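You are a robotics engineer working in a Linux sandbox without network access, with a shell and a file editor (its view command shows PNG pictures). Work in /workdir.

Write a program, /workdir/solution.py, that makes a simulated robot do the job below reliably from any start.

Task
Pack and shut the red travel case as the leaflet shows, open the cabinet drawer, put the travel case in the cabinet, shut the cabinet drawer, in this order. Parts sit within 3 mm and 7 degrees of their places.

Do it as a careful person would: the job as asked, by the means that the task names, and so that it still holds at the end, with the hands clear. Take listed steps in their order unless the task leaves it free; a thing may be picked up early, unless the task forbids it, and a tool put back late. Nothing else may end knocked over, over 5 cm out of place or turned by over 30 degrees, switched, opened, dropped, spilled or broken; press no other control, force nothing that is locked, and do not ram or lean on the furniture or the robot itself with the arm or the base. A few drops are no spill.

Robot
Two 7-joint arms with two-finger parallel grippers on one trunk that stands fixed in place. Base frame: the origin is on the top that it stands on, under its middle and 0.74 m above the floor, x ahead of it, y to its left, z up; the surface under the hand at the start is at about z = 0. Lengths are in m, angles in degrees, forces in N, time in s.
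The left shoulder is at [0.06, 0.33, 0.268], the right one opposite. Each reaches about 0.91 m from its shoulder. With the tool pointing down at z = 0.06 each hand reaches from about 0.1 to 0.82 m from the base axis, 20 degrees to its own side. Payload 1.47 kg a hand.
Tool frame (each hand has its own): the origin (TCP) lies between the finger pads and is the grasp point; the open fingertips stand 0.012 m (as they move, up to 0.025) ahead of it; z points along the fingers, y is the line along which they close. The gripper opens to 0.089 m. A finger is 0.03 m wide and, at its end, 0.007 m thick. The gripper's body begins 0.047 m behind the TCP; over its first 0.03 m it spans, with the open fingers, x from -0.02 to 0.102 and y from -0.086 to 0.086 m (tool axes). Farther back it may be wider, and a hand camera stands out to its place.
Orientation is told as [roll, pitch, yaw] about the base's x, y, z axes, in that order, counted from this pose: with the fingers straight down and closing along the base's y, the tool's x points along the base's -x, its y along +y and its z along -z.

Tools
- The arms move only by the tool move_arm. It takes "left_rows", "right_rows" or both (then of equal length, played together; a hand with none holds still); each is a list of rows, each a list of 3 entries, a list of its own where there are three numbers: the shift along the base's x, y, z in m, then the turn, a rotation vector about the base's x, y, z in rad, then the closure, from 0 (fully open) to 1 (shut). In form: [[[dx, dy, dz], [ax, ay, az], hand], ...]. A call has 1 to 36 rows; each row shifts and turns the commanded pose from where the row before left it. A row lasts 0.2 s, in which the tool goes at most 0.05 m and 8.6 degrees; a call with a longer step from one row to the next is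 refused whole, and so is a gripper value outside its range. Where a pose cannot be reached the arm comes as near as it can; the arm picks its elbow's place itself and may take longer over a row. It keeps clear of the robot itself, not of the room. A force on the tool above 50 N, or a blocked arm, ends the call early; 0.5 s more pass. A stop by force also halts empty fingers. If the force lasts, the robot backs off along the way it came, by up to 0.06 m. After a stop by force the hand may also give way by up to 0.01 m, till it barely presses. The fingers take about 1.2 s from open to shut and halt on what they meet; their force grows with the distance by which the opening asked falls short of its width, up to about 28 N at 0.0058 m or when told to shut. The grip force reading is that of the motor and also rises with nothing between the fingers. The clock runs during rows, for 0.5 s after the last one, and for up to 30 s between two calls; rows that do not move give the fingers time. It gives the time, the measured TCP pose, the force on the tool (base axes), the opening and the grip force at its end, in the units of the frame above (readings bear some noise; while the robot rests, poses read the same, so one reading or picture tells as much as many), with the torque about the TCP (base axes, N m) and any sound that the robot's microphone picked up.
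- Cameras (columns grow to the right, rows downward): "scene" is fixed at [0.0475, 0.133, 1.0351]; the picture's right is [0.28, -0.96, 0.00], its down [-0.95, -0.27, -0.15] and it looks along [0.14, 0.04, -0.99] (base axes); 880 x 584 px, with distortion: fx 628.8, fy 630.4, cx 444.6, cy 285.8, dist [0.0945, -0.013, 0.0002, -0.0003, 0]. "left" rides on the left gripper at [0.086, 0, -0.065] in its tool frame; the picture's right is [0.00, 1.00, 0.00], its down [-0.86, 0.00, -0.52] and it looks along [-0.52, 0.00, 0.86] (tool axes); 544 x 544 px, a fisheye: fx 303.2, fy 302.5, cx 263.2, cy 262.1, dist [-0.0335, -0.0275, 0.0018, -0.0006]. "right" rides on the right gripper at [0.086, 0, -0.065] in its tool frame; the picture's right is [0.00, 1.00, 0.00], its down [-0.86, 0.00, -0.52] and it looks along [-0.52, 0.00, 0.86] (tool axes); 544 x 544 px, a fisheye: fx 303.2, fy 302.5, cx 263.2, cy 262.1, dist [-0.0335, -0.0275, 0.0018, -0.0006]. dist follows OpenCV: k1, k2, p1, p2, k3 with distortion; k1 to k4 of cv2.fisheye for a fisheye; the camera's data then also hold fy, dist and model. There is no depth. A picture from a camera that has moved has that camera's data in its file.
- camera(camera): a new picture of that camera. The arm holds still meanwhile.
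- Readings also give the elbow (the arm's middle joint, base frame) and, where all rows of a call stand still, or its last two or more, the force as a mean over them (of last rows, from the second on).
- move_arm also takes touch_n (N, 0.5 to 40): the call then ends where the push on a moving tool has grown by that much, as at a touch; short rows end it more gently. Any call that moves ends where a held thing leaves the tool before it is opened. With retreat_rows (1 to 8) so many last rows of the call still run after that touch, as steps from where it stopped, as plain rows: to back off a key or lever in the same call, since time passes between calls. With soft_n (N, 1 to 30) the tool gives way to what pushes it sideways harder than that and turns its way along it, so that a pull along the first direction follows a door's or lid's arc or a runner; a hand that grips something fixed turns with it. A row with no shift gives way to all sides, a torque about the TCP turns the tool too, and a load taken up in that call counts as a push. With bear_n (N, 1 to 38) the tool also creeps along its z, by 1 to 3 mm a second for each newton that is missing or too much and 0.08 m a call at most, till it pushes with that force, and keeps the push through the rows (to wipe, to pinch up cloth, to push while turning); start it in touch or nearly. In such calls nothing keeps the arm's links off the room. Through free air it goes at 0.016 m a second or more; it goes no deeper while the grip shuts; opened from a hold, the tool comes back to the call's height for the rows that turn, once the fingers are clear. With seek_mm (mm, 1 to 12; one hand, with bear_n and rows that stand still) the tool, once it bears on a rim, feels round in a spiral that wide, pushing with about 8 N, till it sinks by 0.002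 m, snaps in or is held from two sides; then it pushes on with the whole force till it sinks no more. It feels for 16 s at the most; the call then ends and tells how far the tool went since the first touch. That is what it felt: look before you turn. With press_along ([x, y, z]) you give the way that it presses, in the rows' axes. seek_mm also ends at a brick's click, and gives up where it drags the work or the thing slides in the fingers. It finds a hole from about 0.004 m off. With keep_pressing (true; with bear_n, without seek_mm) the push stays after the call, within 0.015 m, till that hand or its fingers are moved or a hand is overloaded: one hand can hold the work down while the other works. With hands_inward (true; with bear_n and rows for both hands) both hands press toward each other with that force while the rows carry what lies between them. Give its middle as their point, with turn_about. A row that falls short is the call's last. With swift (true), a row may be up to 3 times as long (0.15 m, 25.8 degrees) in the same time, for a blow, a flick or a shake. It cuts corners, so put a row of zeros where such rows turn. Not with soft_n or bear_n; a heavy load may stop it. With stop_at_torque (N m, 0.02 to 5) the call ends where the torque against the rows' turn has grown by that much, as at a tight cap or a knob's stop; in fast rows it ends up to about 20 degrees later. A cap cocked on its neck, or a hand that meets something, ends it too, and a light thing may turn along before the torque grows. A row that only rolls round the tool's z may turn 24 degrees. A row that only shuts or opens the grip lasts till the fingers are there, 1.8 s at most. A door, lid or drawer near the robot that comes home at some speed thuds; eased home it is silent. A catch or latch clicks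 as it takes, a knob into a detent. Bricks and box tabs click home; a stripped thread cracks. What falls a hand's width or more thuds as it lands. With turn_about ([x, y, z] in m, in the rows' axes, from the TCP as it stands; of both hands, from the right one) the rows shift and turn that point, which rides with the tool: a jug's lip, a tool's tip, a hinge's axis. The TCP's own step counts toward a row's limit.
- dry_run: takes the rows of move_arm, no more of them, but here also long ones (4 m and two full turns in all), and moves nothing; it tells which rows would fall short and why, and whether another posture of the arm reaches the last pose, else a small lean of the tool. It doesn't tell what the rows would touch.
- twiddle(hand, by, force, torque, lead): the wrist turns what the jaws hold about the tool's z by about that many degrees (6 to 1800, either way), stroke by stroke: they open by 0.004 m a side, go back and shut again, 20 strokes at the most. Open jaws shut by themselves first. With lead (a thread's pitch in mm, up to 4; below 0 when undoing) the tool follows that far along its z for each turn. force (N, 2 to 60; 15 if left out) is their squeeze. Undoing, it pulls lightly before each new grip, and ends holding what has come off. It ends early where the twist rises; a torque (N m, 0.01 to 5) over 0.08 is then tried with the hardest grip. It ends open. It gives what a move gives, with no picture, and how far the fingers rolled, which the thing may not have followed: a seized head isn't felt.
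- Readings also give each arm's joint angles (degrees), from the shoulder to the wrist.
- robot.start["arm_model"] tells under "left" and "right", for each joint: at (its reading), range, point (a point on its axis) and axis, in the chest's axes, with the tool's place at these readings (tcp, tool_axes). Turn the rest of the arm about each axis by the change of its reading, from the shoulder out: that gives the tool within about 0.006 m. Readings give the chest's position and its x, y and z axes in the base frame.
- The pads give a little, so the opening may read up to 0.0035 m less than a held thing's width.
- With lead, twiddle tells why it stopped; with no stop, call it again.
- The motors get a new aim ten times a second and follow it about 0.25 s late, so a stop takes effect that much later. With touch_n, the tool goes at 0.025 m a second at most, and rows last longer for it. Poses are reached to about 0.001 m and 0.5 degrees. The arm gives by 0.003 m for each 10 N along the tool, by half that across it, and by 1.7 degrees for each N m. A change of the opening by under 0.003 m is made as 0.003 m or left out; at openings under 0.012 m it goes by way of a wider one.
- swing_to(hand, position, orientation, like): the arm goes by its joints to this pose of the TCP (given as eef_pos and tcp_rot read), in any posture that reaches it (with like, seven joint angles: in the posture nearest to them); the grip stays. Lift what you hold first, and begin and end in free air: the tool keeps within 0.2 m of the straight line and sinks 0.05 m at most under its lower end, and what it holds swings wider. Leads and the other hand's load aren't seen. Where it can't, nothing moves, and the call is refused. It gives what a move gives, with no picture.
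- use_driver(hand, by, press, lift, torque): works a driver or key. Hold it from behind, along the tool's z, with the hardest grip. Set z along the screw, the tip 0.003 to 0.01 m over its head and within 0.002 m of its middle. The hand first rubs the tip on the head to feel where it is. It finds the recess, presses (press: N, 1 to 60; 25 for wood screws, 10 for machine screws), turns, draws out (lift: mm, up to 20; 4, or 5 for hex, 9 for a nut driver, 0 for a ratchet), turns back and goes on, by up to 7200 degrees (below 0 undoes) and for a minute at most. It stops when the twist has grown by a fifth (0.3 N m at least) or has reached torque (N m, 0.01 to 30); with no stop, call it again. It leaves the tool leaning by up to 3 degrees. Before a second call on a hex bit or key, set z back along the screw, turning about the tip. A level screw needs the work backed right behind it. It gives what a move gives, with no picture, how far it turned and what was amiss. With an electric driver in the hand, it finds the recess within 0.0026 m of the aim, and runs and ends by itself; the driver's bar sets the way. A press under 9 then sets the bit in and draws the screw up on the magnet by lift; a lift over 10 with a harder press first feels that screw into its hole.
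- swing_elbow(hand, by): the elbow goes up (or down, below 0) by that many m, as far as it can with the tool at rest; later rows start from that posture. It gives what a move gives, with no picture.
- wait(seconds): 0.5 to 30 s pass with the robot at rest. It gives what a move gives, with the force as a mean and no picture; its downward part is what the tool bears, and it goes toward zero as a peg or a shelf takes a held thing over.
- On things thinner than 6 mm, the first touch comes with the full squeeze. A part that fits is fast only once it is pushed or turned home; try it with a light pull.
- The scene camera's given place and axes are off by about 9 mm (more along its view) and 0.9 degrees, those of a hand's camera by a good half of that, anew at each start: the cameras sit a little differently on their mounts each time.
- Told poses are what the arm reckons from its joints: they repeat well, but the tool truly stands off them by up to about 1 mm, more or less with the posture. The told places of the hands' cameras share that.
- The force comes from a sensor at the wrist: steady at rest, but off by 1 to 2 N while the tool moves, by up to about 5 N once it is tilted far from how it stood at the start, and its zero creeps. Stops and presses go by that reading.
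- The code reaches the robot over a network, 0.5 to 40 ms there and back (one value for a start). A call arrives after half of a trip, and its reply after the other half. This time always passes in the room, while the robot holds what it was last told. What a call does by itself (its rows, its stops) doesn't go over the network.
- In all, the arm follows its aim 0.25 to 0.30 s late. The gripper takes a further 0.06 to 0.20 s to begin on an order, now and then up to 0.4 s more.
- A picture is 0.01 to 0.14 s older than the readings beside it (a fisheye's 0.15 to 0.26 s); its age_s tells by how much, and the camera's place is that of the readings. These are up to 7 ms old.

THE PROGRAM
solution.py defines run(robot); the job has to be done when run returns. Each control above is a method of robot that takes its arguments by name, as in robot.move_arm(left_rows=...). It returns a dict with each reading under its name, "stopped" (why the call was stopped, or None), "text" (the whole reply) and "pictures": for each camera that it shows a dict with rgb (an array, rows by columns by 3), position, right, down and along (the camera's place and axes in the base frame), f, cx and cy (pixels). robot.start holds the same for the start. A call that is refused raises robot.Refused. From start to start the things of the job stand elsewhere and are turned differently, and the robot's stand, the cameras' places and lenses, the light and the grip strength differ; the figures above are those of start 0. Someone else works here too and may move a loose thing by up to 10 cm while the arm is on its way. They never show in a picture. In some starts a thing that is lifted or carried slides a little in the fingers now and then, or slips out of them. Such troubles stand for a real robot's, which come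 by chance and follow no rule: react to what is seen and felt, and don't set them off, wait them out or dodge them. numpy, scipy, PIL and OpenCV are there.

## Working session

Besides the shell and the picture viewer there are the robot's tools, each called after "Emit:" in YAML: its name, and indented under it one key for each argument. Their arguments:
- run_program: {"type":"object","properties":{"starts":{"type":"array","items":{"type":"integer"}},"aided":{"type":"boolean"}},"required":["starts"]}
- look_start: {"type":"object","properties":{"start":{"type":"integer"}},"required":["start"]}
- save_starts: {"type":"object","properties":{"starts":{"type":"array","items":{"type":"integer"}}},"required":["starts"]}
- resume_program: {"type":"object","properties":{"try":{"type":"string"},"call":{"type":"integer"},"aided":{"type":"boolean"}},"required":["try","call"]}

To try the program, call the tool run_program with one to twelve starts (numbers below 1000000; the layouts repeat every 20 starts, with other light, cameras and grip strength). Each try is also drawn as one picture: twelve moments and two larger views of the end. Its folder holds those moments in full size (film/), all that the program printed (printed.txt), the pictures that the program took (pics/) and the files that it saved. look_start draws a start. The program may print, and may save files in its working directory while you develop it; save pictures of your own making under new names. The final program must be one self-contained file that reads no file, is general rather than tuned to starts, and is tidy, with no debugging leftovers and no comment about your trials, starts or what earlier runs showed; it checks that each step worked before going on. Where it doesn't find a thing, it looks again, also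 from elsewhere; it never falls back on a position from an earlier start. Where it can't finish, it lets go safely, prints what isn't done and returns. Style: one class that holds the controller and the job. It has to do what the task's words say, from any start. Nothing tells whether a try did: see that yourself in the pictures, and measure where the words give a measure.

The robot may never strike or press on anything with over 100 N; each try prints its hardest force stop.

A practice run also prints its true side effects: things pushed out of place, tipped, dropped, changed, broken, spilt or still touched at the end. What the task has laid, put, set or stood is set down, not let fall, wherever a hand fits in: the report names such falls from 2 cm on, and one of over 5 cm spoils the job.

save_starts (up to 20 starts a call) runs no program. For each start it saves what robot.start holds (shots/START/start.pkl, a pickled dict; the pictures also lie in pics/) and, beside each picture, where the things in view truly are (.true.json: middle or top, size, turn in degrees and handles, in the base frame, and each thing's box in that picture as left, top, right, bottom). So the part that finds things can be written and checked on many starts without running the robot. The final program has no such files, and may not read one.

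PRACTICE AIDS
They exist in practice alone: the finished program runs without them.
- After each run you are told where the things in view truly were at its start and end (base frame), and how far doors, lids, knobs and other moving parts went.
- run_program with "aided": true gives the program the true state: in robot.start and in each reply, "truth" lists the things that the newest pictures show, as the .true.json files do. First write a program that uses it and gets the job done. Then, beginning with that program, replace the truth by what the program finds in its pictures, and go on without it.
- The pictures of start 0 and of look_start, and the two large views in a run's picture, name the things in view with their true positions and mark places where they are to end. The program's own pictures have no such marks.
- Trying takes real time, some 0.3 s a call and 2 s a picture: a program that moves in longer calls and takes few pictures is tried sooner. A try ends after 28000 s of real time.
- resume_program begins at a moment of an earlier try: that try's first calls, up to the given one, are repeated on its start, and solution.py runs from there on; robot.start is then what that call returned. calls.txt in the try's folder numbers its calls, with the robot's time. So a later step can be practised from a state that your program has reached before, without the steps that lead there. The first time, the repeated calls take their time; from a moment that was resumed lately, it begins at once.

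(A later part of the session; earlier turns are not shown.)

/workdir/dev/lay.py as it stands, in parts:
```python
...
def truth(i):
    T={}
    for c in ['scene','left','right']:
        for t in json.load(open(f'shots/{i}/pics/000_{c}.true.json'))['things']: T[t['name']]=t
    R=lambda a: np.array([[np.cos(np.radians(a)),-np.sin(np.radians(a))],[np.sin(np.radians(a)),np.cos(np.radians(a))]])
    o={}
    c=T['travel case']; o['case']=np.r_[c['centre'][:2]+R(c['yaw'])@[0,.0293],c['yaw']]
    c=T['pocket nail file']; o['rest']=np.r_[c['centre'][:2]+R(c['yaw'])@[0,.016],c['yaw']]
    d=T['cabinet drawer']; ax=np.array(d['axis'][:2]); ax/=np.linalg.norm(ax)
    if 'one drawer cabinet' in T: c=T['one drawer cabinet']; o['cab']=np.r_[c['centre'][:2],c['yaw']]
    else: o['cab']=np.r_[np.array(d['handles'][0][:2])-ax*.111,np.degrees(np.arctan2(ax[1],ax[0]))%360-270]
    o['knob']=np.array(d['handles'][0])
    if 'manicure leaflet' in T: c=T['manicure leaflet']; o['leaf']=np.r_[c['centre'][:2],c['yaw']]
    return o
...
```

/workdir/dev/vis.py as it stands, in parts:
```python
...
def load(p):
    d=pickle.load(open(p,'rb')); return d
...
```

View /workdir/v/a.png

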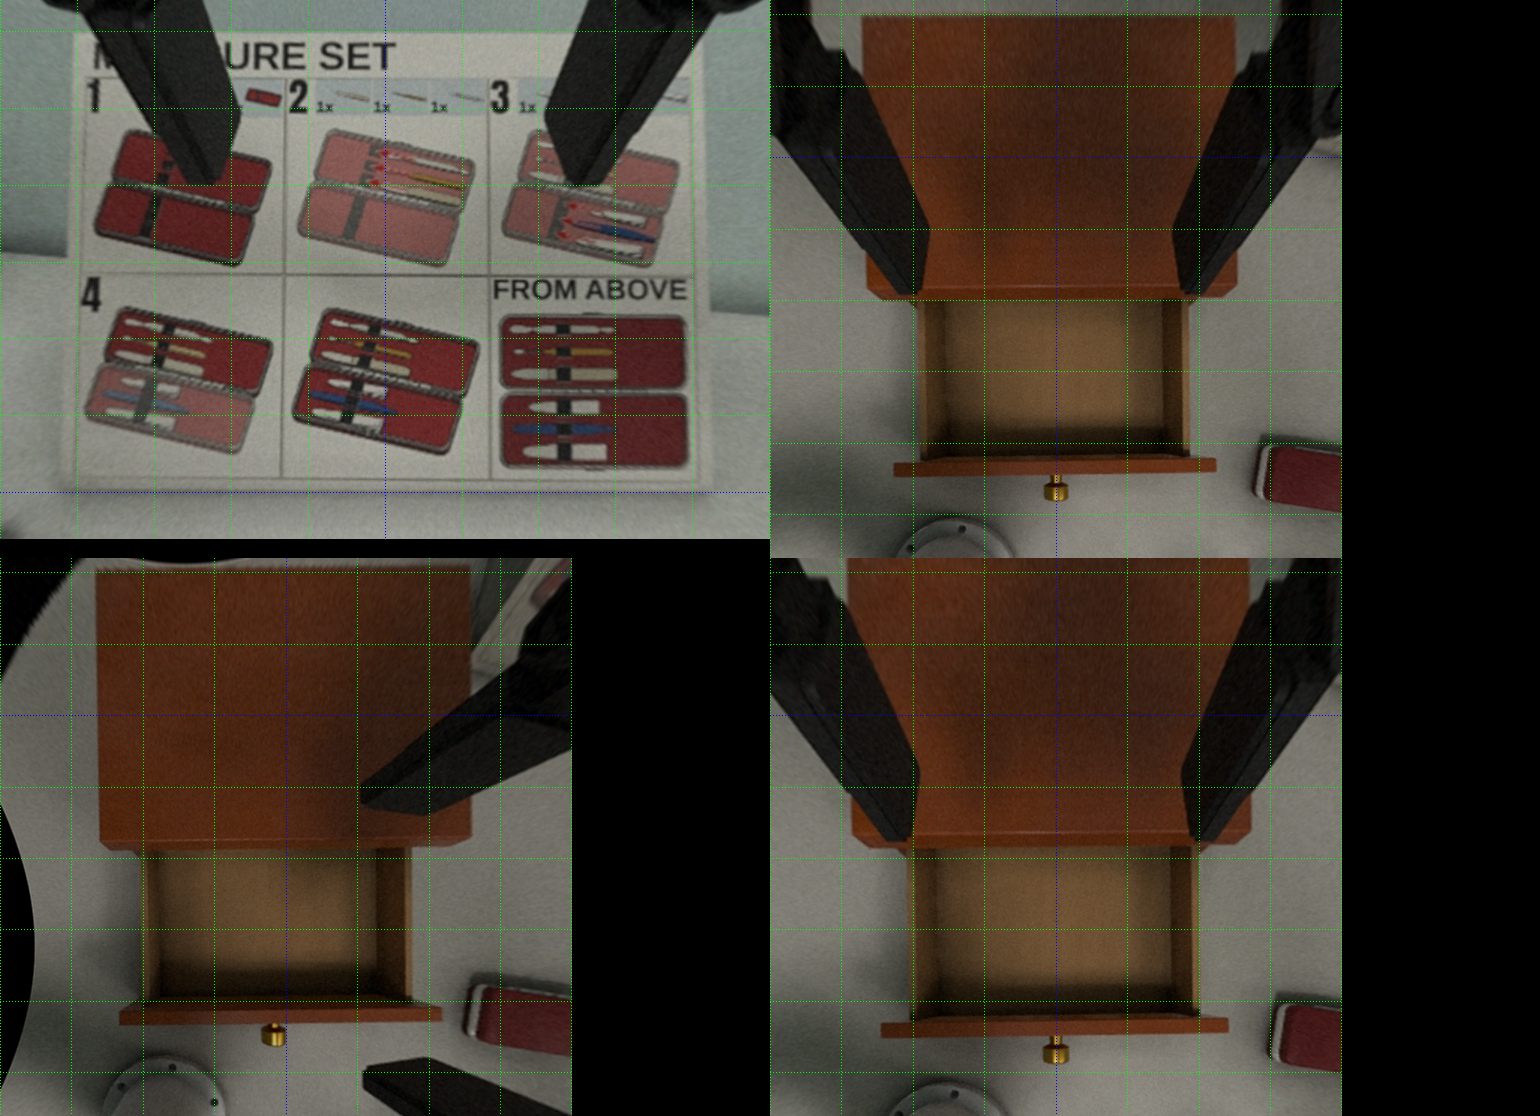

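```bash
cd /workdir && cat > dev/plan0.py <<'E'
import sys; sys.path.insert(0,'dev')
import numpy as np, time
from lay import truth
from scipy.spatial.transform import Rotation
SH={'left':np.array([60.,330,268]),'right':np.array([60.,-330,268])}
def at(thing,x=0,y=0,z=0,yaw=0,pitch=0,roll=0):
    thing=np.asarray(thing,float); a=np.radians(thing[...,2]); c,s=np.cos(a),np.sin(a)
    return np.stack(np.broadcast_arrays(thing[...,0]+c*x-s*y,thing[...,1]+s*x+c*y,z,thing[...,2]+yaw,pitch,roll),-1)
def axes(pose):
    R=Rotation.from_euler('ZYX',pose[...,3:].reshape(-1,3),degrees=True).as_matrix()*[-1,1,-1]
    return R.reshape(pose.shape[:-1]+(3,3))
def by(pose,pt):
    pose=pose.copy(); pose[...,:3]-=axes(pose)@np.array(pt,float); return pose
def local(thing,P):
    a=np.radians(thing[...,2]); c,s=np.cos(a),np.sin(a); x,y=P[...,0]-thing[...,0],P[...,1]-thing[...,1]
    return c*x+s*y,c*y-s*x
unit=lambda v:v/(np.linalg.norm(v,axis=-1,keepdims=True)+1e-9)
dot=lambda a,b:(a*b).sum(-1)
HAND=np.array([[0,0,8,17],[0,42,-66,30],[0,-42,-66,30],[86,0,-65,21],[0,0,-120,42],[0,0,-180,46],[0,0,-247,50]],float)
def box(thing,P,hx,y0,y1,top):
    x,y=local(thing,P); d=np.stack([abs(x)-hx,np.maximum(y0-y,y-y1),P[...,2]-top+0*x],-1)
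    return np.linalg.norm(np.maximum(d,0),axis=-1)+np.minimum(d.max(-1),0)
def gap(P,T,rest=True):
    d=[np.hypot(P[...,0]-x,P[...,1]-y)-r for x,y,r in ((60,330,62),(60,-330,62),(10,0,55))]
    d+=[box(T['cab'],P,129,-94,94,92),box(T['cab'],P,12,-123,0,56)]
    if 'leaf' in T:
        x,y=local(T['leaf'],P); d.append(np.maximum(np.maximum(abs(x)-210,P[...,2]-265),.47*P[...,2]-.88*(y+97)))
    if rest: d.append(box(T['rest'],P,40,-100,100,25))
    return np.min(d,0)
def room(hand,pose,T,rest=True,why=False):
    R=axes(pose); z=R[...,2]; F=pose[...,:3]-246.7*z-SH[hand]; fore=F*[1,1,0]
    for _ in range(5):
        out=unit(fore-dot(fore,z)[...,None]*z); W=F-76*out; d=np.linalg.norm(W,axis=-1)
        rise=np.arcsin(W[...,2]/d)+np.arccos(np.clip((297.7**2+d*d-351.3**2)/(595.4*d),-1,1))
        rad=unit(W*[1,1,0]); E=297.7*(np.cos(rise)[...,None]*rad+np.sin(rise)[...,None]*[0,0,1])
        fore=unit(W-E)-[0,0,.2]
    ang=lambda a,b:np.degrees(np.arccos(np.clip(dot(unit(a),b),-1,1)))
    P=pose[...,None,:3]+np.einsum('...ij,kj->...ki',R,HAND[:,:3])
    m=[d-140,635-d,2*(175-ang(out,R[...,0])),2*(ang(fore,z)-10),2*(165-ang(fore,z)),(gap(P,T,rest)-HAND[:,3]).min(-1),gap(W+SH[hand],T,rest)-52]
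    return np.array(m) if why else np.min(m,0)
def lid(case,a,side):
    A=np.radians(a); u,w=36,-5.2
    return by(at(case,68.7,u*np.cos(A)-w*np.sin(A),13.7+u*np.sin(A)+w*np.cos(A),90*side,side*((54 if side>0 else 38)-a)),[-15*side,0,25.2])
if __name__=='__main__':
  G=np.array([[x,y,a] for x in range(160,401,15) for y in range(-220,181,20) for a in range(-180,180,15)],float)
  for i in range(20):
    T={k:np.r_[v[:2]*1000,v[2]] for k,v in truth(i).items() if k!='knob'}
    t=time.time()
    foot=np.stack([at(G,x,y,0)[:,:3] for x in (-70,0,70) for y in (-57,0,57)],1)
    m=np.minimum(gap(foot,T,False).min(1),box(T['cab'],foot,122,-270,0,92).min(1))-10
    P=[room('left',at(G,-81,0,32,0,-25),T,False)]
    for y in (-40,40): P+=[room('right',at(G,40,y,32),T,False),room('right',at(G,55,y,32,-90),T,False),room('right',at(G,15,y,32,-90),T,False)]
    m=np.minimum(m,np.min(P,0)); s=''
    k=np.argmax(m); s+='pack %3d %s |'%(m[k],G[k])
    for h in SH:
        for side in (1,-1):
            l=np.minimum(m,np.min([room(h,lid(G,a,side),T,False) for a in (0,25,50,75,97)],0)); k=np.argmax(l)
            s+=' %s%+d %3d %s'%(h[0],side,l[k],G[k].astype(int))
    print(i,s)
E
python3 dev/plan0.py
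```

```text
0 pack  59 [295. 120. 105.] | l+1  30 [325 -40   0] l-1  33 [310  80   0] r+1  42 [325 -20  15] r-1  41 [ 325 -100    0]
1 pack  44 [340. -60.  90.] | l+1  17 [ 280 -120  120] l-1  29 [340 -60 105] r+1  36 [ 310 -160    0] r-1  40 [ 310 -120    0]
2 pack  48 [385. -40.  90.] | l+1  24 [340 -60 -15] l-1  25 [ 310 -120  165] r+1  42 [ 355 -120    0] r-1  44 [355 -80   0]
3 pack  56 [340.  80. 105.] | l+1  36 [355 -20   0] l-1  33 [295 100   0] r+1  47 [ 340   40 -135] r-1  47 [ 340   40 -135]
4 pack  52 [265.  80. 105.] | l+1  17 [ 280 -120  120] l-1  21 [280  40 -15] r+1  36 [310 -60  15] r-1  39 [ 295 -160    0]
5 pack  48 [400. -60.  75.] | l+1  33 [355 -60 165] l-1  38 [355 -80  90] r+1  48 [400 -80  75] r-1  45 [385 -80  75]
6 pack  43 [ 355. -100.   75.] | l+1  25 [325 -80 165] l-1  28 [ 310 -120  165] r+1  38 [ 385 -100 -135] r-1  40 [ 370 -200  -15]
7 pack  42 [280. -40.  90.] | l+1  17 [ 280 -120  120] l-1  13 [310 -60 120] r+1  31 [ 280 -180    0] r-1  35 [ 280 -180    0]
8 pack  50 [280.  60. 105.] | l+1  17 [ 280 -120  120] l-1  24 [265  60 -15] r+1  32 [ 295 -180    0] r-1  39 [ 295 -160    0]
9 pack  40 [ 310. -100.   90.] | l+1  17 [ 280 -120  120] l-1  13 [ 280 -120  120] r+1  33 [ 295 -180    0] r-1  39 [ 295 -160    0]
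10 pack  48 [400. -80.  75.] | l+1  24 [400 -60  90] l-1  38 [355 -80  90] r+1  43 [ 400  -80 -150] r-1  43 [ 355 -100   75]
11 pack  42 [325. -80.  90.] | l+1  17 [ 280 -120  120] l-1  18 [310 -80 120] r+1  36 [ 310 -160    0] r-1  40 [ 310 -120    0]
12 pack  43 [370. -80.  75.] | l+1  22 [310 -40 165] l-1  24 [295 -80 165] r+1  37 [ 295  -40 -165] r-1  41 [ 340 -120    0]
13 pack  50 [400. -40.  90.] | l+1  32 [400 -40 105] l-1  33 [ 325 -100  165] r+1  44 [ 385  -40 -135] r-1  44 [ 385 -100    0]
14 pack  50 [400. -40.  90.] | l+1  37 [385 -60 165] l-1  39 [355 -60 105] r+1  48 [400 -80  75] r-1  45 [385 -80  75]
15 pack  45 [355. -60.  90.] | l+1  20 [310 -80 -15] l-1  22 [325 -60 120] r+1  38 [ 325 -140    0] r-1  41 [ 325 -100    0]
16 pack  46 [355. -40.  90.] | l+1  25 [325 -60 -15] l-1  21 [325 -20 -15] r+1  38 [ 325 -120    0] r-1  41 [ 325 -100    0]
17 pack  39 [ 355. -220. -150.] | l+1   2 [ 295 -160   60] l-1  17 [ 310 -160  165] r+1  33 [ 355 -180 -165] r-1  32 [ 370 -200 -150]
18 pack  40 [ 325. -100.   75.] | l+1  17 [ 280 -120  120] l-1  14 [ 280 -120  120] r+1  29 [ 265 -180    0] r-1  35 [ 280 -180    0]
19 pack  40 [280. -60. 105.] | l+1  17 [ 280 -120  120] l-1  10 [ 235 -140  120] r+1  29 [ 265 -180    0] r-1  35 [ 280 -180    0]
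```

```bash
cd /workdir && cat > dev/plan1.py <<'E'
from plan0 import *
G=np.array([[x,y,a] for x in range(160,401,15) for y in range(-220,181,15) for a in range(-140,-29,10)],float)
for i in range(20):
    T={k:np.r_[v[:2]*1000,v[2]] for k,v in truth(i).items() if k!='knob'}
    s=''
    for rest in (False,True):
        foot=np.stack([at(G,x,y,0)[:,:3] for x in (-70,-35,0,35,70) for y in (-57,0,57)],1)
        m=np.minimum(gap(foot,T,True).min(1)+10,box(T['cab'],foot,122,-260,0,92).min(1)+15)
        P=[room('left',at(G,-81,0,32,0,-25),T,rest)+(15 if rest else 0)*0]
        for y in (-40,40): P+=[room('right',at(G,40,y,32),T,False),room('right',at(G,55,y,32,-90),T,False),room('right',at(G,15,y,32,-90),T,False)]
        m=np.minimum(m,np.min(P,0))
        k=np.argmax(m)
        if not rest: s+='pack %3d %s |'%(m[k],G[k].astype(int))
        for h in ['right']:
            for side in (1,-1):
                l=np.minimum(m,np.min([room(h,lid(G,a,side),T,rest)+5 for a in (0,25,50,75,97)],0)); k=np.argmax(l)
                s+=' %s%+d %3d %s'%(h[0],side,l[k],G[k].astype(int))
    r=[room('right',at(T['rest'],30,y,43),T,False) for y in (-80,-48,80)]
    print(i,s,np.round(r))
E
cd dev && sed -i "s#f'shots/#f'/workdir/shots/#" lay.py && python3 plan1.py
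```

```text
0 pack  47 [ 265   95 -140] | r+1  42 [ 280   80 -140] r-1  37 [ 295   80 -130] r+1  31 [ 310   80 -130] r-1  37 [ 295   80 -130] [-15.  16.  45.]
1 pack  39 [ 295  -55 -140] | r+1  28 [ 325  -40 -140] r-1  27 [ 355  -25 -140] r+1  24 [ 325  -40 -140] r-1  20 [ 385  -25 -130] [-41. -11.  45.]
2 pack  41 [ 325  -25 -140] | r+1  39 [ 355  -40 -130] r-1  32 [ 385  -40 -120] r+1  28 [ 325  -10 -140] r-1  32 [ 385  -40 -120] [-24.   7.  46.]
3 pack  50 [ 250  125 -110] | r+1  46 [ 325   50 -140] r-1  45 [ 325   35 -140] r+1  34 [ 265   65 -140] r-1  36 [ 355   50 -130] [45. 44. 47.]
4 pack  26 [ 235   65 -100] | r+1  12 [ 295 -220  -30] r-1  12 [ 175  170 -130] r+1  12 [ 295 -220  -30] r-1  12 [ 175  170 -130] [45. 44. 46.]
5 pack  39 [ 235  -55 -140] | r+1  35 [ 400  -55 -140] r-1  35 [ 400  -55 -140] r+1  24 [ 325  -55 -140] r-1  16 [310 -40 -90] [14. 43. 48.]
6 pack  41 [ 400 -115 -120] | r+1  40 [ 370 -100 -140] r-1  40 [ 370 -100 -140] r+1  35 [ 400  -70 -140] r-1  29 [ 400 -100 -120] [ 9. 40. 49.]
7 pack  34 [ 220  -25 -140] | r+1  13 [ 310 -100 -120] r-1  12 [ 295  -10 -140] r+1  13 [ 310 -100 -120] r-1  12 [ 295  -10 -140] [-94. -84.   2.]
8 pack  41 [ 235   20 -120] | r+1  24 [ 250   65 -140] r-1  24 [ 280   50 -140] r+1  24 [ 250   65 -140] r-1  24 [ 280   50 -140] [-39. -10.  45.]
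9 pack  21 [ 190  -55 -110] | r+1  13 [ 325  -70 -140] r-1   9 [ 205  -70 -100] r+1  13 [ 325  -70 -140] r-1   9 [ 325  -70 -140] [-101.  -96.  -15.]
10 pack  32 [ 235  -70 -140] | r+1  16 [ 310  -55 -140] r-1  11 [ 235  -85 -100] r+1  11 [ 295  -70 -140] r-1   8 [295 -55 -30] [44. 44. 53.]
11 pack  38 [ 250  -70 -140] | r+1  25 [ 340 -100 -120] r-1  24 [ 340 -115 -110] r+1  24 [ 325  -55 -140] r-1  18 [ 355 -115 -110] [-92. -71.  39.]
12 pack  39 [ 310 -130 -120] | r+1  36 [ 325 -115 -140] r-1  30 [ 340 -130 -110] r+1  25 [ 325 -100 -140] r-1  24 [ 310 -100 -100] [ 6. 38. 44.]
13 pack  44 [ 370  -25 -140] | r+1  44 [ 370  -25 -140] r-1  44 [ 370  -25 -140] r+1  25 [ 385  -10 -140] r-1  15 [310 -55 -90] [44. 44. 27.]
14 pack  45 [ 400  -55 -140] | r+1  45 [ 400  -55 -140] r-1  45 [ 400  -55 -140] r+1  41 [ 340  -55 -140] r-1  30 [ 400  -85 -110] [44. 45. 53.]
15 pack  37 [ 220  -10 -130] | r+1  33 [ 325  -40 -140] r-1  27 [ 370  -40 -130] r+1  22 [ 325  -25 -140] r-1  27 [ 370  -40 -130] [-103.  -79.   40.]
16 pack  39 [ 250  -40 -140] | r+1  27 [ 325  -25 -130] r-1  21 [ 310  -10 -140] r+1  26 [ 325  -25 -130] r-1  21 [ 310  -10 -140] [-92. -63.  44.]
17 pack   7 [ 400 -190  -30] | r+1   7 [ 400 -190  -30] r-1   7 [ 400 -190  -30] r+1   7 [ 400 -190  -30] r-1   7 [ 400 -190  -30] [-23.  -9.  44.]
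18 pack  18 [ 295 -100 -140] | r+1  15 [ 310 -100 -140] r-1  13 [ 295 -100  -30] r+1  13 [ 295 -100  -30] r-1  13 [ 295 -100  -30] [-104.  -93.    1.]
19 pack  32 [ 220  -40 -120] | r+1   8 [ 295  -85 -140] r-1  12 [ 280  -85 -100] r+1   8 [ 295  -85 -140] r-1  12 [ 280  -85 -100] [-84. -54.  44.]
```

```bash
cd /workdir/dev && cat > plan1.py <<'E'
from plan0 import *
G=np.array([[x,y,a] for x in range(160,401,10) for y in range(-220,181,10) for a in range(-140,-29,10)],float)
for i in range(20):
    T={k:np.r_[v[:2]*1000,v[2]] for k,v in truth(i).items() if k!='knob'}
    s=''
    foot=np.stack([at(G,x,y,0)[:,:3] for x in (-70,-35,0,35,70) for y in (-57,0,57)],1)
    m0=gap(foot,T,False).min(1)+10
    P=[room('left',at(G,-81,0,32,0,-25),T,False)]
    for y in (-40,40): P+=[room('right',at(G,40,y,32),T,False),room('right',at(G,55,y,32,-90),T,False),room('right',at(G,15,y,32,-90),T,False)]
    m=np.minimum(m0,np.min(P,0)); dr=box(T['cab'],foot,122,-260,0,92).min(1)+15
    for sel in (G[:,2]==-90,G[:,2]<0):
      for side in (1,-1):
        l=np.minimum(m,np.min([room('right',lid(G,a,side),T,False) for a in (0,25,50,75,97)],0))-1000*~sel; k=np.argmax(l)
        s+=' %+d %3d %s%s'%(side,l[k],G[k].astype(int),'D' if dr[k]<25 else ' ')
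    print(i,s)
G=np.array([[240,-30,-90.]])
for side in (1,-1):
  for a in (0,50,97): print(room('right',lid(G,a,side),{'cab':np.array([900,900,0.])},False,True).T.round())
E
python3 plan1.py
```

```text
0  +1   7 [260 -40 -90]  -1  14 [300 -40 -90]  +1  41 [ 280   70 -140]  -1  36 [ 300   80 -130] 
1  +1   6 [250 -40 -90]  -1   6 [ 320 -100  -90]  +1  33 [ 330 -110 -140]  -1  30 [ 350 -160 -120] 
2  +1  14 [290 -20 -90]  -1  19 [330 -40 -90]  +1  41 [ 350  -40 -130]  -1  36 [ 370 -140 -120] 
3  +1  18 [290 180 -90]D -1  18 [330 -30 -90]  +1  48 [ 330   60 -140]  -1  45 [ 330   40 -140] 
4  +1   4 [240 -40 -90]  -1  12 [290 -50 -90]  +1  23 [ 310 -130 -120]  -1  24 [ 290 -200  -30] 
5  +1  17 [310 -30 -90]  -1  18 [350 -90 -90]  +1  44 [ 400  -60 -140]  -1  44 [ 400  -60 -140] 
6  +1   7 [ 320 -100  -90]  -1  11 [300 -90 -90]  +1  38 [ 370 -100 -140]  -1  40 [ 390 -110 -130] 
7  +1   1 [220 -40 -90]  -1   8 [270 -50 -90]  +1  17 [ 300 -130 -120]  -1  13 [ 290  -90 -100] 
8  +1   2 [230 -40 -90]  -1   9 [280 -60 -90]  +1  25 [ 270   60 -140]  -1  24 [ 280   50 -140] 
9  +1   2 [230 -40 -90]  -1   7 [280 -80 -90]  +1  17 [ 300 -150 -130]  -1  18 [ 280 -190  -30] 
10  +1  10 [280 -50 -90]  -1  10 [280 -50 -90]  +1  43 [ 400  -80 -140]  -1  43 [ 400  -80 -140] 
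11  +1   6 [250 -40 -90]  -1  13 [300 -50 -90]  +1  26 [ 330 -100 -120]  -1  28 [ 340 -130 -110] 
12  +1  11 [290 -60 -90]  -1  17 [ 340 -100  -90]  +1  34 [ 340 -110 -140]  -1  34 [ 370 -150 -120] 
13  +1  16 [300 -20 -90]  -1  19 [350 -90 -90]  +1  45 [ 370  -20 -140]  -1  44 [ 390  -40 -130] 
14  +1  16 [300 -10 -90]  -1  19 [360 -80 -90]  +1  45 [ 400  -50 -140]  -1  45 [ 400  -50 -140] 
15  +1   7 [260 -40 -90]  -1  15 [310 -40 -90]  +1  29 [ 330  -30 -140]  -1  27 [ 300 -220  -30] 
16  +1   7 [260 -40 -90]  -1  13 [320 -90 -90]  +1  29 [ 330 -120 -130]  -1  30 [ 350 -160 -120] 
17  +1   8 [280 -70 -90]D -1   8 [280 -70 -90]D +1  27 [ 400 -220 -140]  -1  32 [ 370 -220 -140] 
18  +1   0 [230 -60 -90]  -1   0 [230 -60 -90]  +1  17 [ 300 -160 -140]  -1  23 [ 280 -180  -30] 
19  +1   0 [220 -60 -90]  -1   7 [260 -50 -90]  +1  18 [ 220  160 -120]D -1  23 [ 210  170 -120]D
[[299. 196.  23. 155. 155. 217. 324.]]
[[102. 393.  80.  60. 250. 114. 123.]]
[[ 43. 452. 266.  74. 236.  -1.  61.]]
[[236. 259. 310. 121. 189. 211. 262.]]
[[ 57. 438. 206.  37. 273. 105.  81.]]
[[ 66. 429.  35. 106. 204.  -6.  23.]]
```

```bash
cd /workdir
python3 - <<'E'
import sys; sys.path.insert(0,'dev')
from vis import *
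for i in range(20):
    s=load(f'shots/{i}/start.pkl'); print(i,*[np.round(np.r_[np.array(s[h+'_eef_pos'])*1000,s[h+'_tcp_rot'][2],s[h+'_joint angles'][2],s[h+'_joint angles'][6]]).astype(int) for h in ('left','right')])
print({k:v for k,v in s['pictures']['left'].items() if k!='rgb'})
E
```

```text
0 [376 519 330   0   4 148] [ 386   64  308    0    4 -129]
1 [ 435  158  276    0  -14 -153] [ 358 -160  335    0  -22 -139]
2 [ 364  285  338    0  -31 -149] [ 383  -81  356    0   -6 -141]
3 [ 376  270  345    0  -28 -152] [ 381  -91  288    0  -11 -141]
4 [405 400 289   0  14 162] [ 388   51  299    0    4 -130]
5 [ 354  166  337    0  -24 -138] [ 373 -122  341    0  -22 -138]
6 [ 378  102  312    0  -12 -141] [ 439 -230  335    0  -56 -134]
7 [ 409  215  303    0  -41 -143] [ 426 -182  246    0  -52 -139]
8 [ 391  248  320    0  -43 -138] [ 385  -72  338    0    1 -142]
9 [ 447  120  244    0   -3 -151] [ 372 -275  304    0  -42 -138]
10 [ 461  204  251    0  -57 -148] [ 343 -190  342    0  -25 -138]
11 [ 380   95  320    0   -6 -142] [ 339 -195  339    0  -25 -138]
12 [ 446  122  275    0  -13 -150] [ 402 -230  301    0  -46 -138]
13 [ 422  190  241    0  -15 -155] [ 362 -148  313    0  -25 -138]
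14 [ 422  189  258    0  -15 -154] [ 416 -204  284    0  -48 -138]
15 [ 365  141  329    0  -24 -138] [ 411 -212  271    0  -49 -138]
16 [ 361  152  319    0  -24 -138] [ 476 -265  247    0  -61 -154]
17 [ 391   32  330    0    1 -138] [ 452 -359  269    0  -58 -156]
18 [ 440  142  241    0  -13 -152] [ 435 -157  284    0  -51 -141]
19 [ 574   74  261    0   35 -145] [ 424 -256  275    0  -57 -133]
{'position': array([0.4888, 0.0743, 0.3249]), 'right': array([0.001 , 1.    , 0.0012]), 'down': array([ 0.8558, -0.0015,  0.5172]), 'along': array([ 0.5172,  0.0005, -0.8558]), 'f': 303.2, 'cx': 263.2, 'cy': 262.1, 'fy': 302.5, 'dist': array([-0.0335, -0.0275,  0.0018, -0.0006]), 'model': 'fisheye', 'age_s': 0.188}
```

```bash
cd /workdir && ls -la . dev runs && cat dev/base.py
```

```text
.:
total 48
drwxr-xr-x  8 agent agent 4096 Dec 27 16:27 .
drwxr-xr-x 22 root  root  4096 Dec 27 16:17 ..
drwxr-xr-x  2 agent agent 4096 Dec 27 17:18 dev
drwxr-xr-x  2 agent agent 4096 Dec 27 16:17 pics
drwxr-xr-x 20 agent agent 4096 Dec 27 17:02 runs
drwxr-xr-x 22 agent agent 4096 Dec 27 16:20 shots
-rw-r--r--  1 agent agent 4532 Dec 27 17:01 solution.py
drwxr-xr-x  3 agent agent 4096 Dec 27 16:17 start0
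drwxr-xr-x  2 agent agent 4096 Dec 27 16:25 v

dev:
total 96
drwxr-xr-x 2 agent agent 4096 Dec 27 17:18 .
drwxr-xr-x 8 agent agent 4096 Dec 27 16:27 ..
-rw-r--r-- 1 agent agent 2566 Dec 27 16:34 base.py
-rw-r--r-- 1 agent agent 1534 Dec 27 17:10 col.py
-rw-r--r-- 1 agent agent 1219 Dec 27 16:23 e1.py
-rw-r--r-- 1 agent agent 1526 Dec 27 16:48 e10.py
-rw-r--r-- 1 agent agent 1612 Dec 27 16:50 e11.py
-rw-r--r-- 1 agent agent 2011 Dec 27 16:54 e12.py
-rw-r--r-- 1 agent agent 1681 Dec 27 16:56 e13.py
-rw-r--r-- 1 agent agent 1632 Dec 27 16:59 e14.py
-rw-r--r-- 1 agent agent 1966 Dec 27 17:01 e15.py
-rw-r--r-- 1 agent agent 1697 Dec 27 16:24 e2.py
-rw-r--r-- 1 agent agent 1591 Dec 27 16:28 e3.py
-rw-r--r-- 1 agent agent  945 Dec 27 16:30 e4.py
-rw-r--r-- 1 agent agent 1394 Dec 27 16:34 e5.py
-rw-r--r-- 1 agent agent 1142 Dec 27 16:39 e6.py
-rw-r--r-- 1 agent agent 1092 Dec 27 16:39 e7.py
-rw-r--r-- 1 agent agent 1991 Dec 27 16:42 e8.py
-rw-r--r-- 1 agent agent 1332 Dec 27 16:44 e9.py
-rw-r--r-- 1 agent agent 3785 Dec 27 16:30 fit1.py
-rw-r--r-- 1 agent agent 2285 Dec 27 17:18 lay.py
-rw-r--r-- 1 agent agent 3573 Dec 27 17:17 plan0.py
-rw-r--r-- 1 agent agent 1073 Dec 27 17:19 plan1.py
-rw-r--r-- 1 agent agent 2259 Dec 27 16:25 vis.py

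runs:
total 80
drwxr-xr-x 20 agent agent 4096 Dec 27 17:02 .
drwxr-xr-x  8 agent agent 4096 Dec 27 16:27 ..
drwxr-xr-x  3 agent agent 4096 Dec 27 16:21 002_start1
drwxr-xr-x  4 agent agent 4096 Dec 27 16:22 003_start1
drwxr-xr-x  4 agent agent 4096 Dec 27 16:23 004_start1
drwxr-xr-x  4 agent agent 4096 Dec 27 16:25 005_start1
drwxr-xr-x  4 agent agent 4096 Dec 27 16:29 006_start1
drwxr-xr-x  4 agent agent 4096 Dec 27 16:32 007_start1
drwxr-xr-x  4 agent agent 4096 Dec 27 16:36 008_start1
drwxr-xr-x  4 agent agent 4096 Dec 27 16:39 009_start9
drwxr-xr-x  4 agent agent 4096 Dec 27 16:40 010_start19
drwxr-xr-x  4 agent agent 4096 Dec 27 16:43 011_start13
drwxr-xr-x  4 agent agent 4096 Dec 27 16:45 012_start13
drwxr-xr-x  4 agent agent 4096 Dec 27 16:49 013_start13
drwxr-xr-x  4 agent agent 4096 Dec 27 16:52 014_start13
drwxr-xr-x  4 agent agent 4096 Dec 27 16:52 015_start13
drwxr-xr-x  4 agent agent 4096 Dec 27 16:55 016_start13
drwxr-xr-x  4 agent agent 4096 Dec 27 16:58 017_start13
drwxr-xr-x  4 agent agent 4096 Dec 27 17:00 018_start13
drwxr-xr-x  4 agent agent 4096 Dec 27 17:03 019_start13
import numpy as np, cv2, json, pickle
from scipy.spatial.transform import Rotation as Rot
R0=np.diag([-1.,1.,-1.])
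def Rz(a): return Rot.from_euler('z',a,degrees=True).as_matrix()
def Ry(a): return Rot.from_euler('y',a,degrees=True).as_matrix()
def Rx(a): return Rot.from_euler('x',a,degrees=True).as_matrix()
def ori(yaw,pitch=0,roll=0): return Rz(yaw)@Ry(pitch)@Rx(roll)@R0
np.set_printoptions(precision=4,suppress=True,linewidth=200)
class B:
    def __init__(s,robot):
        s.r=robot; s.s=robot.start; s.T={}; s.n=0
        s.grip={h:float(np.clip(1-s.s[h+'_finger_gap']/0.0888,0,1)) for h in ('left','right')}
        s.upd(s.s); s.cmd={h:s.pose(h) for h in ('left','right')}
    def upd(s,r):
        if 'left_eef_pos' in r: s.s=r
        t=r.get('truth')
        if t:
            if isinstance(t,dict) and 'things' in t: t=t['things']
            for x in t: s.T[x['name']]=x
        return r
    def pose(s,h):
        return np.array(s.s[h+'_eef_pos']), Rot.from_euler('xyz',s.s[h+'_tcp_rot'],degrees=True).as_matrix()@R0
    def show(s,h,tag=''):
        r=s.s
        print(tag,'t=%.1f'%r['time'],h,r[h+'_eef_pos'],r[h+'_tcp_rot'],'F',r[h+'_ft_force'],'T',r[h+'_wrist_torque'],'gap',r[h+'_finger_gap'],r[h+'_grasp_force'],'stop',bool(r['stopped']))
    def rows(s,h,p,R,g,step,astep=8):
        p0,Ra=s.cmd[h]
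        p=p0 if p is None else np.array(p,float)
        rv=Rot.from_matrix(R@Ra.T).as_rotvec() if R is not None else np.zeros(3)
        n=int(max(1,np.ceil(np.linalg.norm(p-p0)/step),np.ceil(np.degrees(np.linalg.norm(rv))/astep)))
        s.cmd[h]=(p,Ra if R is None else R)
        return [[((p-p0)/n).tolist(),(rv/n).tolist(),g]]*n
    def go(s,h,p=None,R=None,g=None,step=0.045,tail=0,**k):
        if g is not None: s.grip[h]=g
        rows=s.rows(h,p,R,s.grip[h],step)+[[[0,0,0],[0,0,0],s.grip[h]]]*tail
        for i in range(0,len(rows),36):
            r=s.upd(s.r.move_arm(**{h+'_rows':rows[i:i+36]},**k))
            if r['stopped'] or 'short by' in r['text']:
                if 'short by' in r['text']: print('SHORT',[l for l in r['text'].split('\n') if 'short by' in l])
                s.cmd[h]=s.pose(h); break
        return r
    def setgrip(s,h,g):
        s.grip[h]=g
        return s.upd(s.r.move_arm(**{h+'_rows':[[[0,0,0],[0,0,0],g]]}))
    def pic(s,c,name=None):
        s.upd(s.r.wait(seconds=0.8)); r=s.upd(s.r.camera(camera=c)); p=r['pictures'][c]
        if name:
            pickle.dump({'pic':p,'state':{k:v for k,v in s.s.items() if k!='pictures'},'truth':dict(s.T)},open(name+'.pkl','wb'))
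        return p
```

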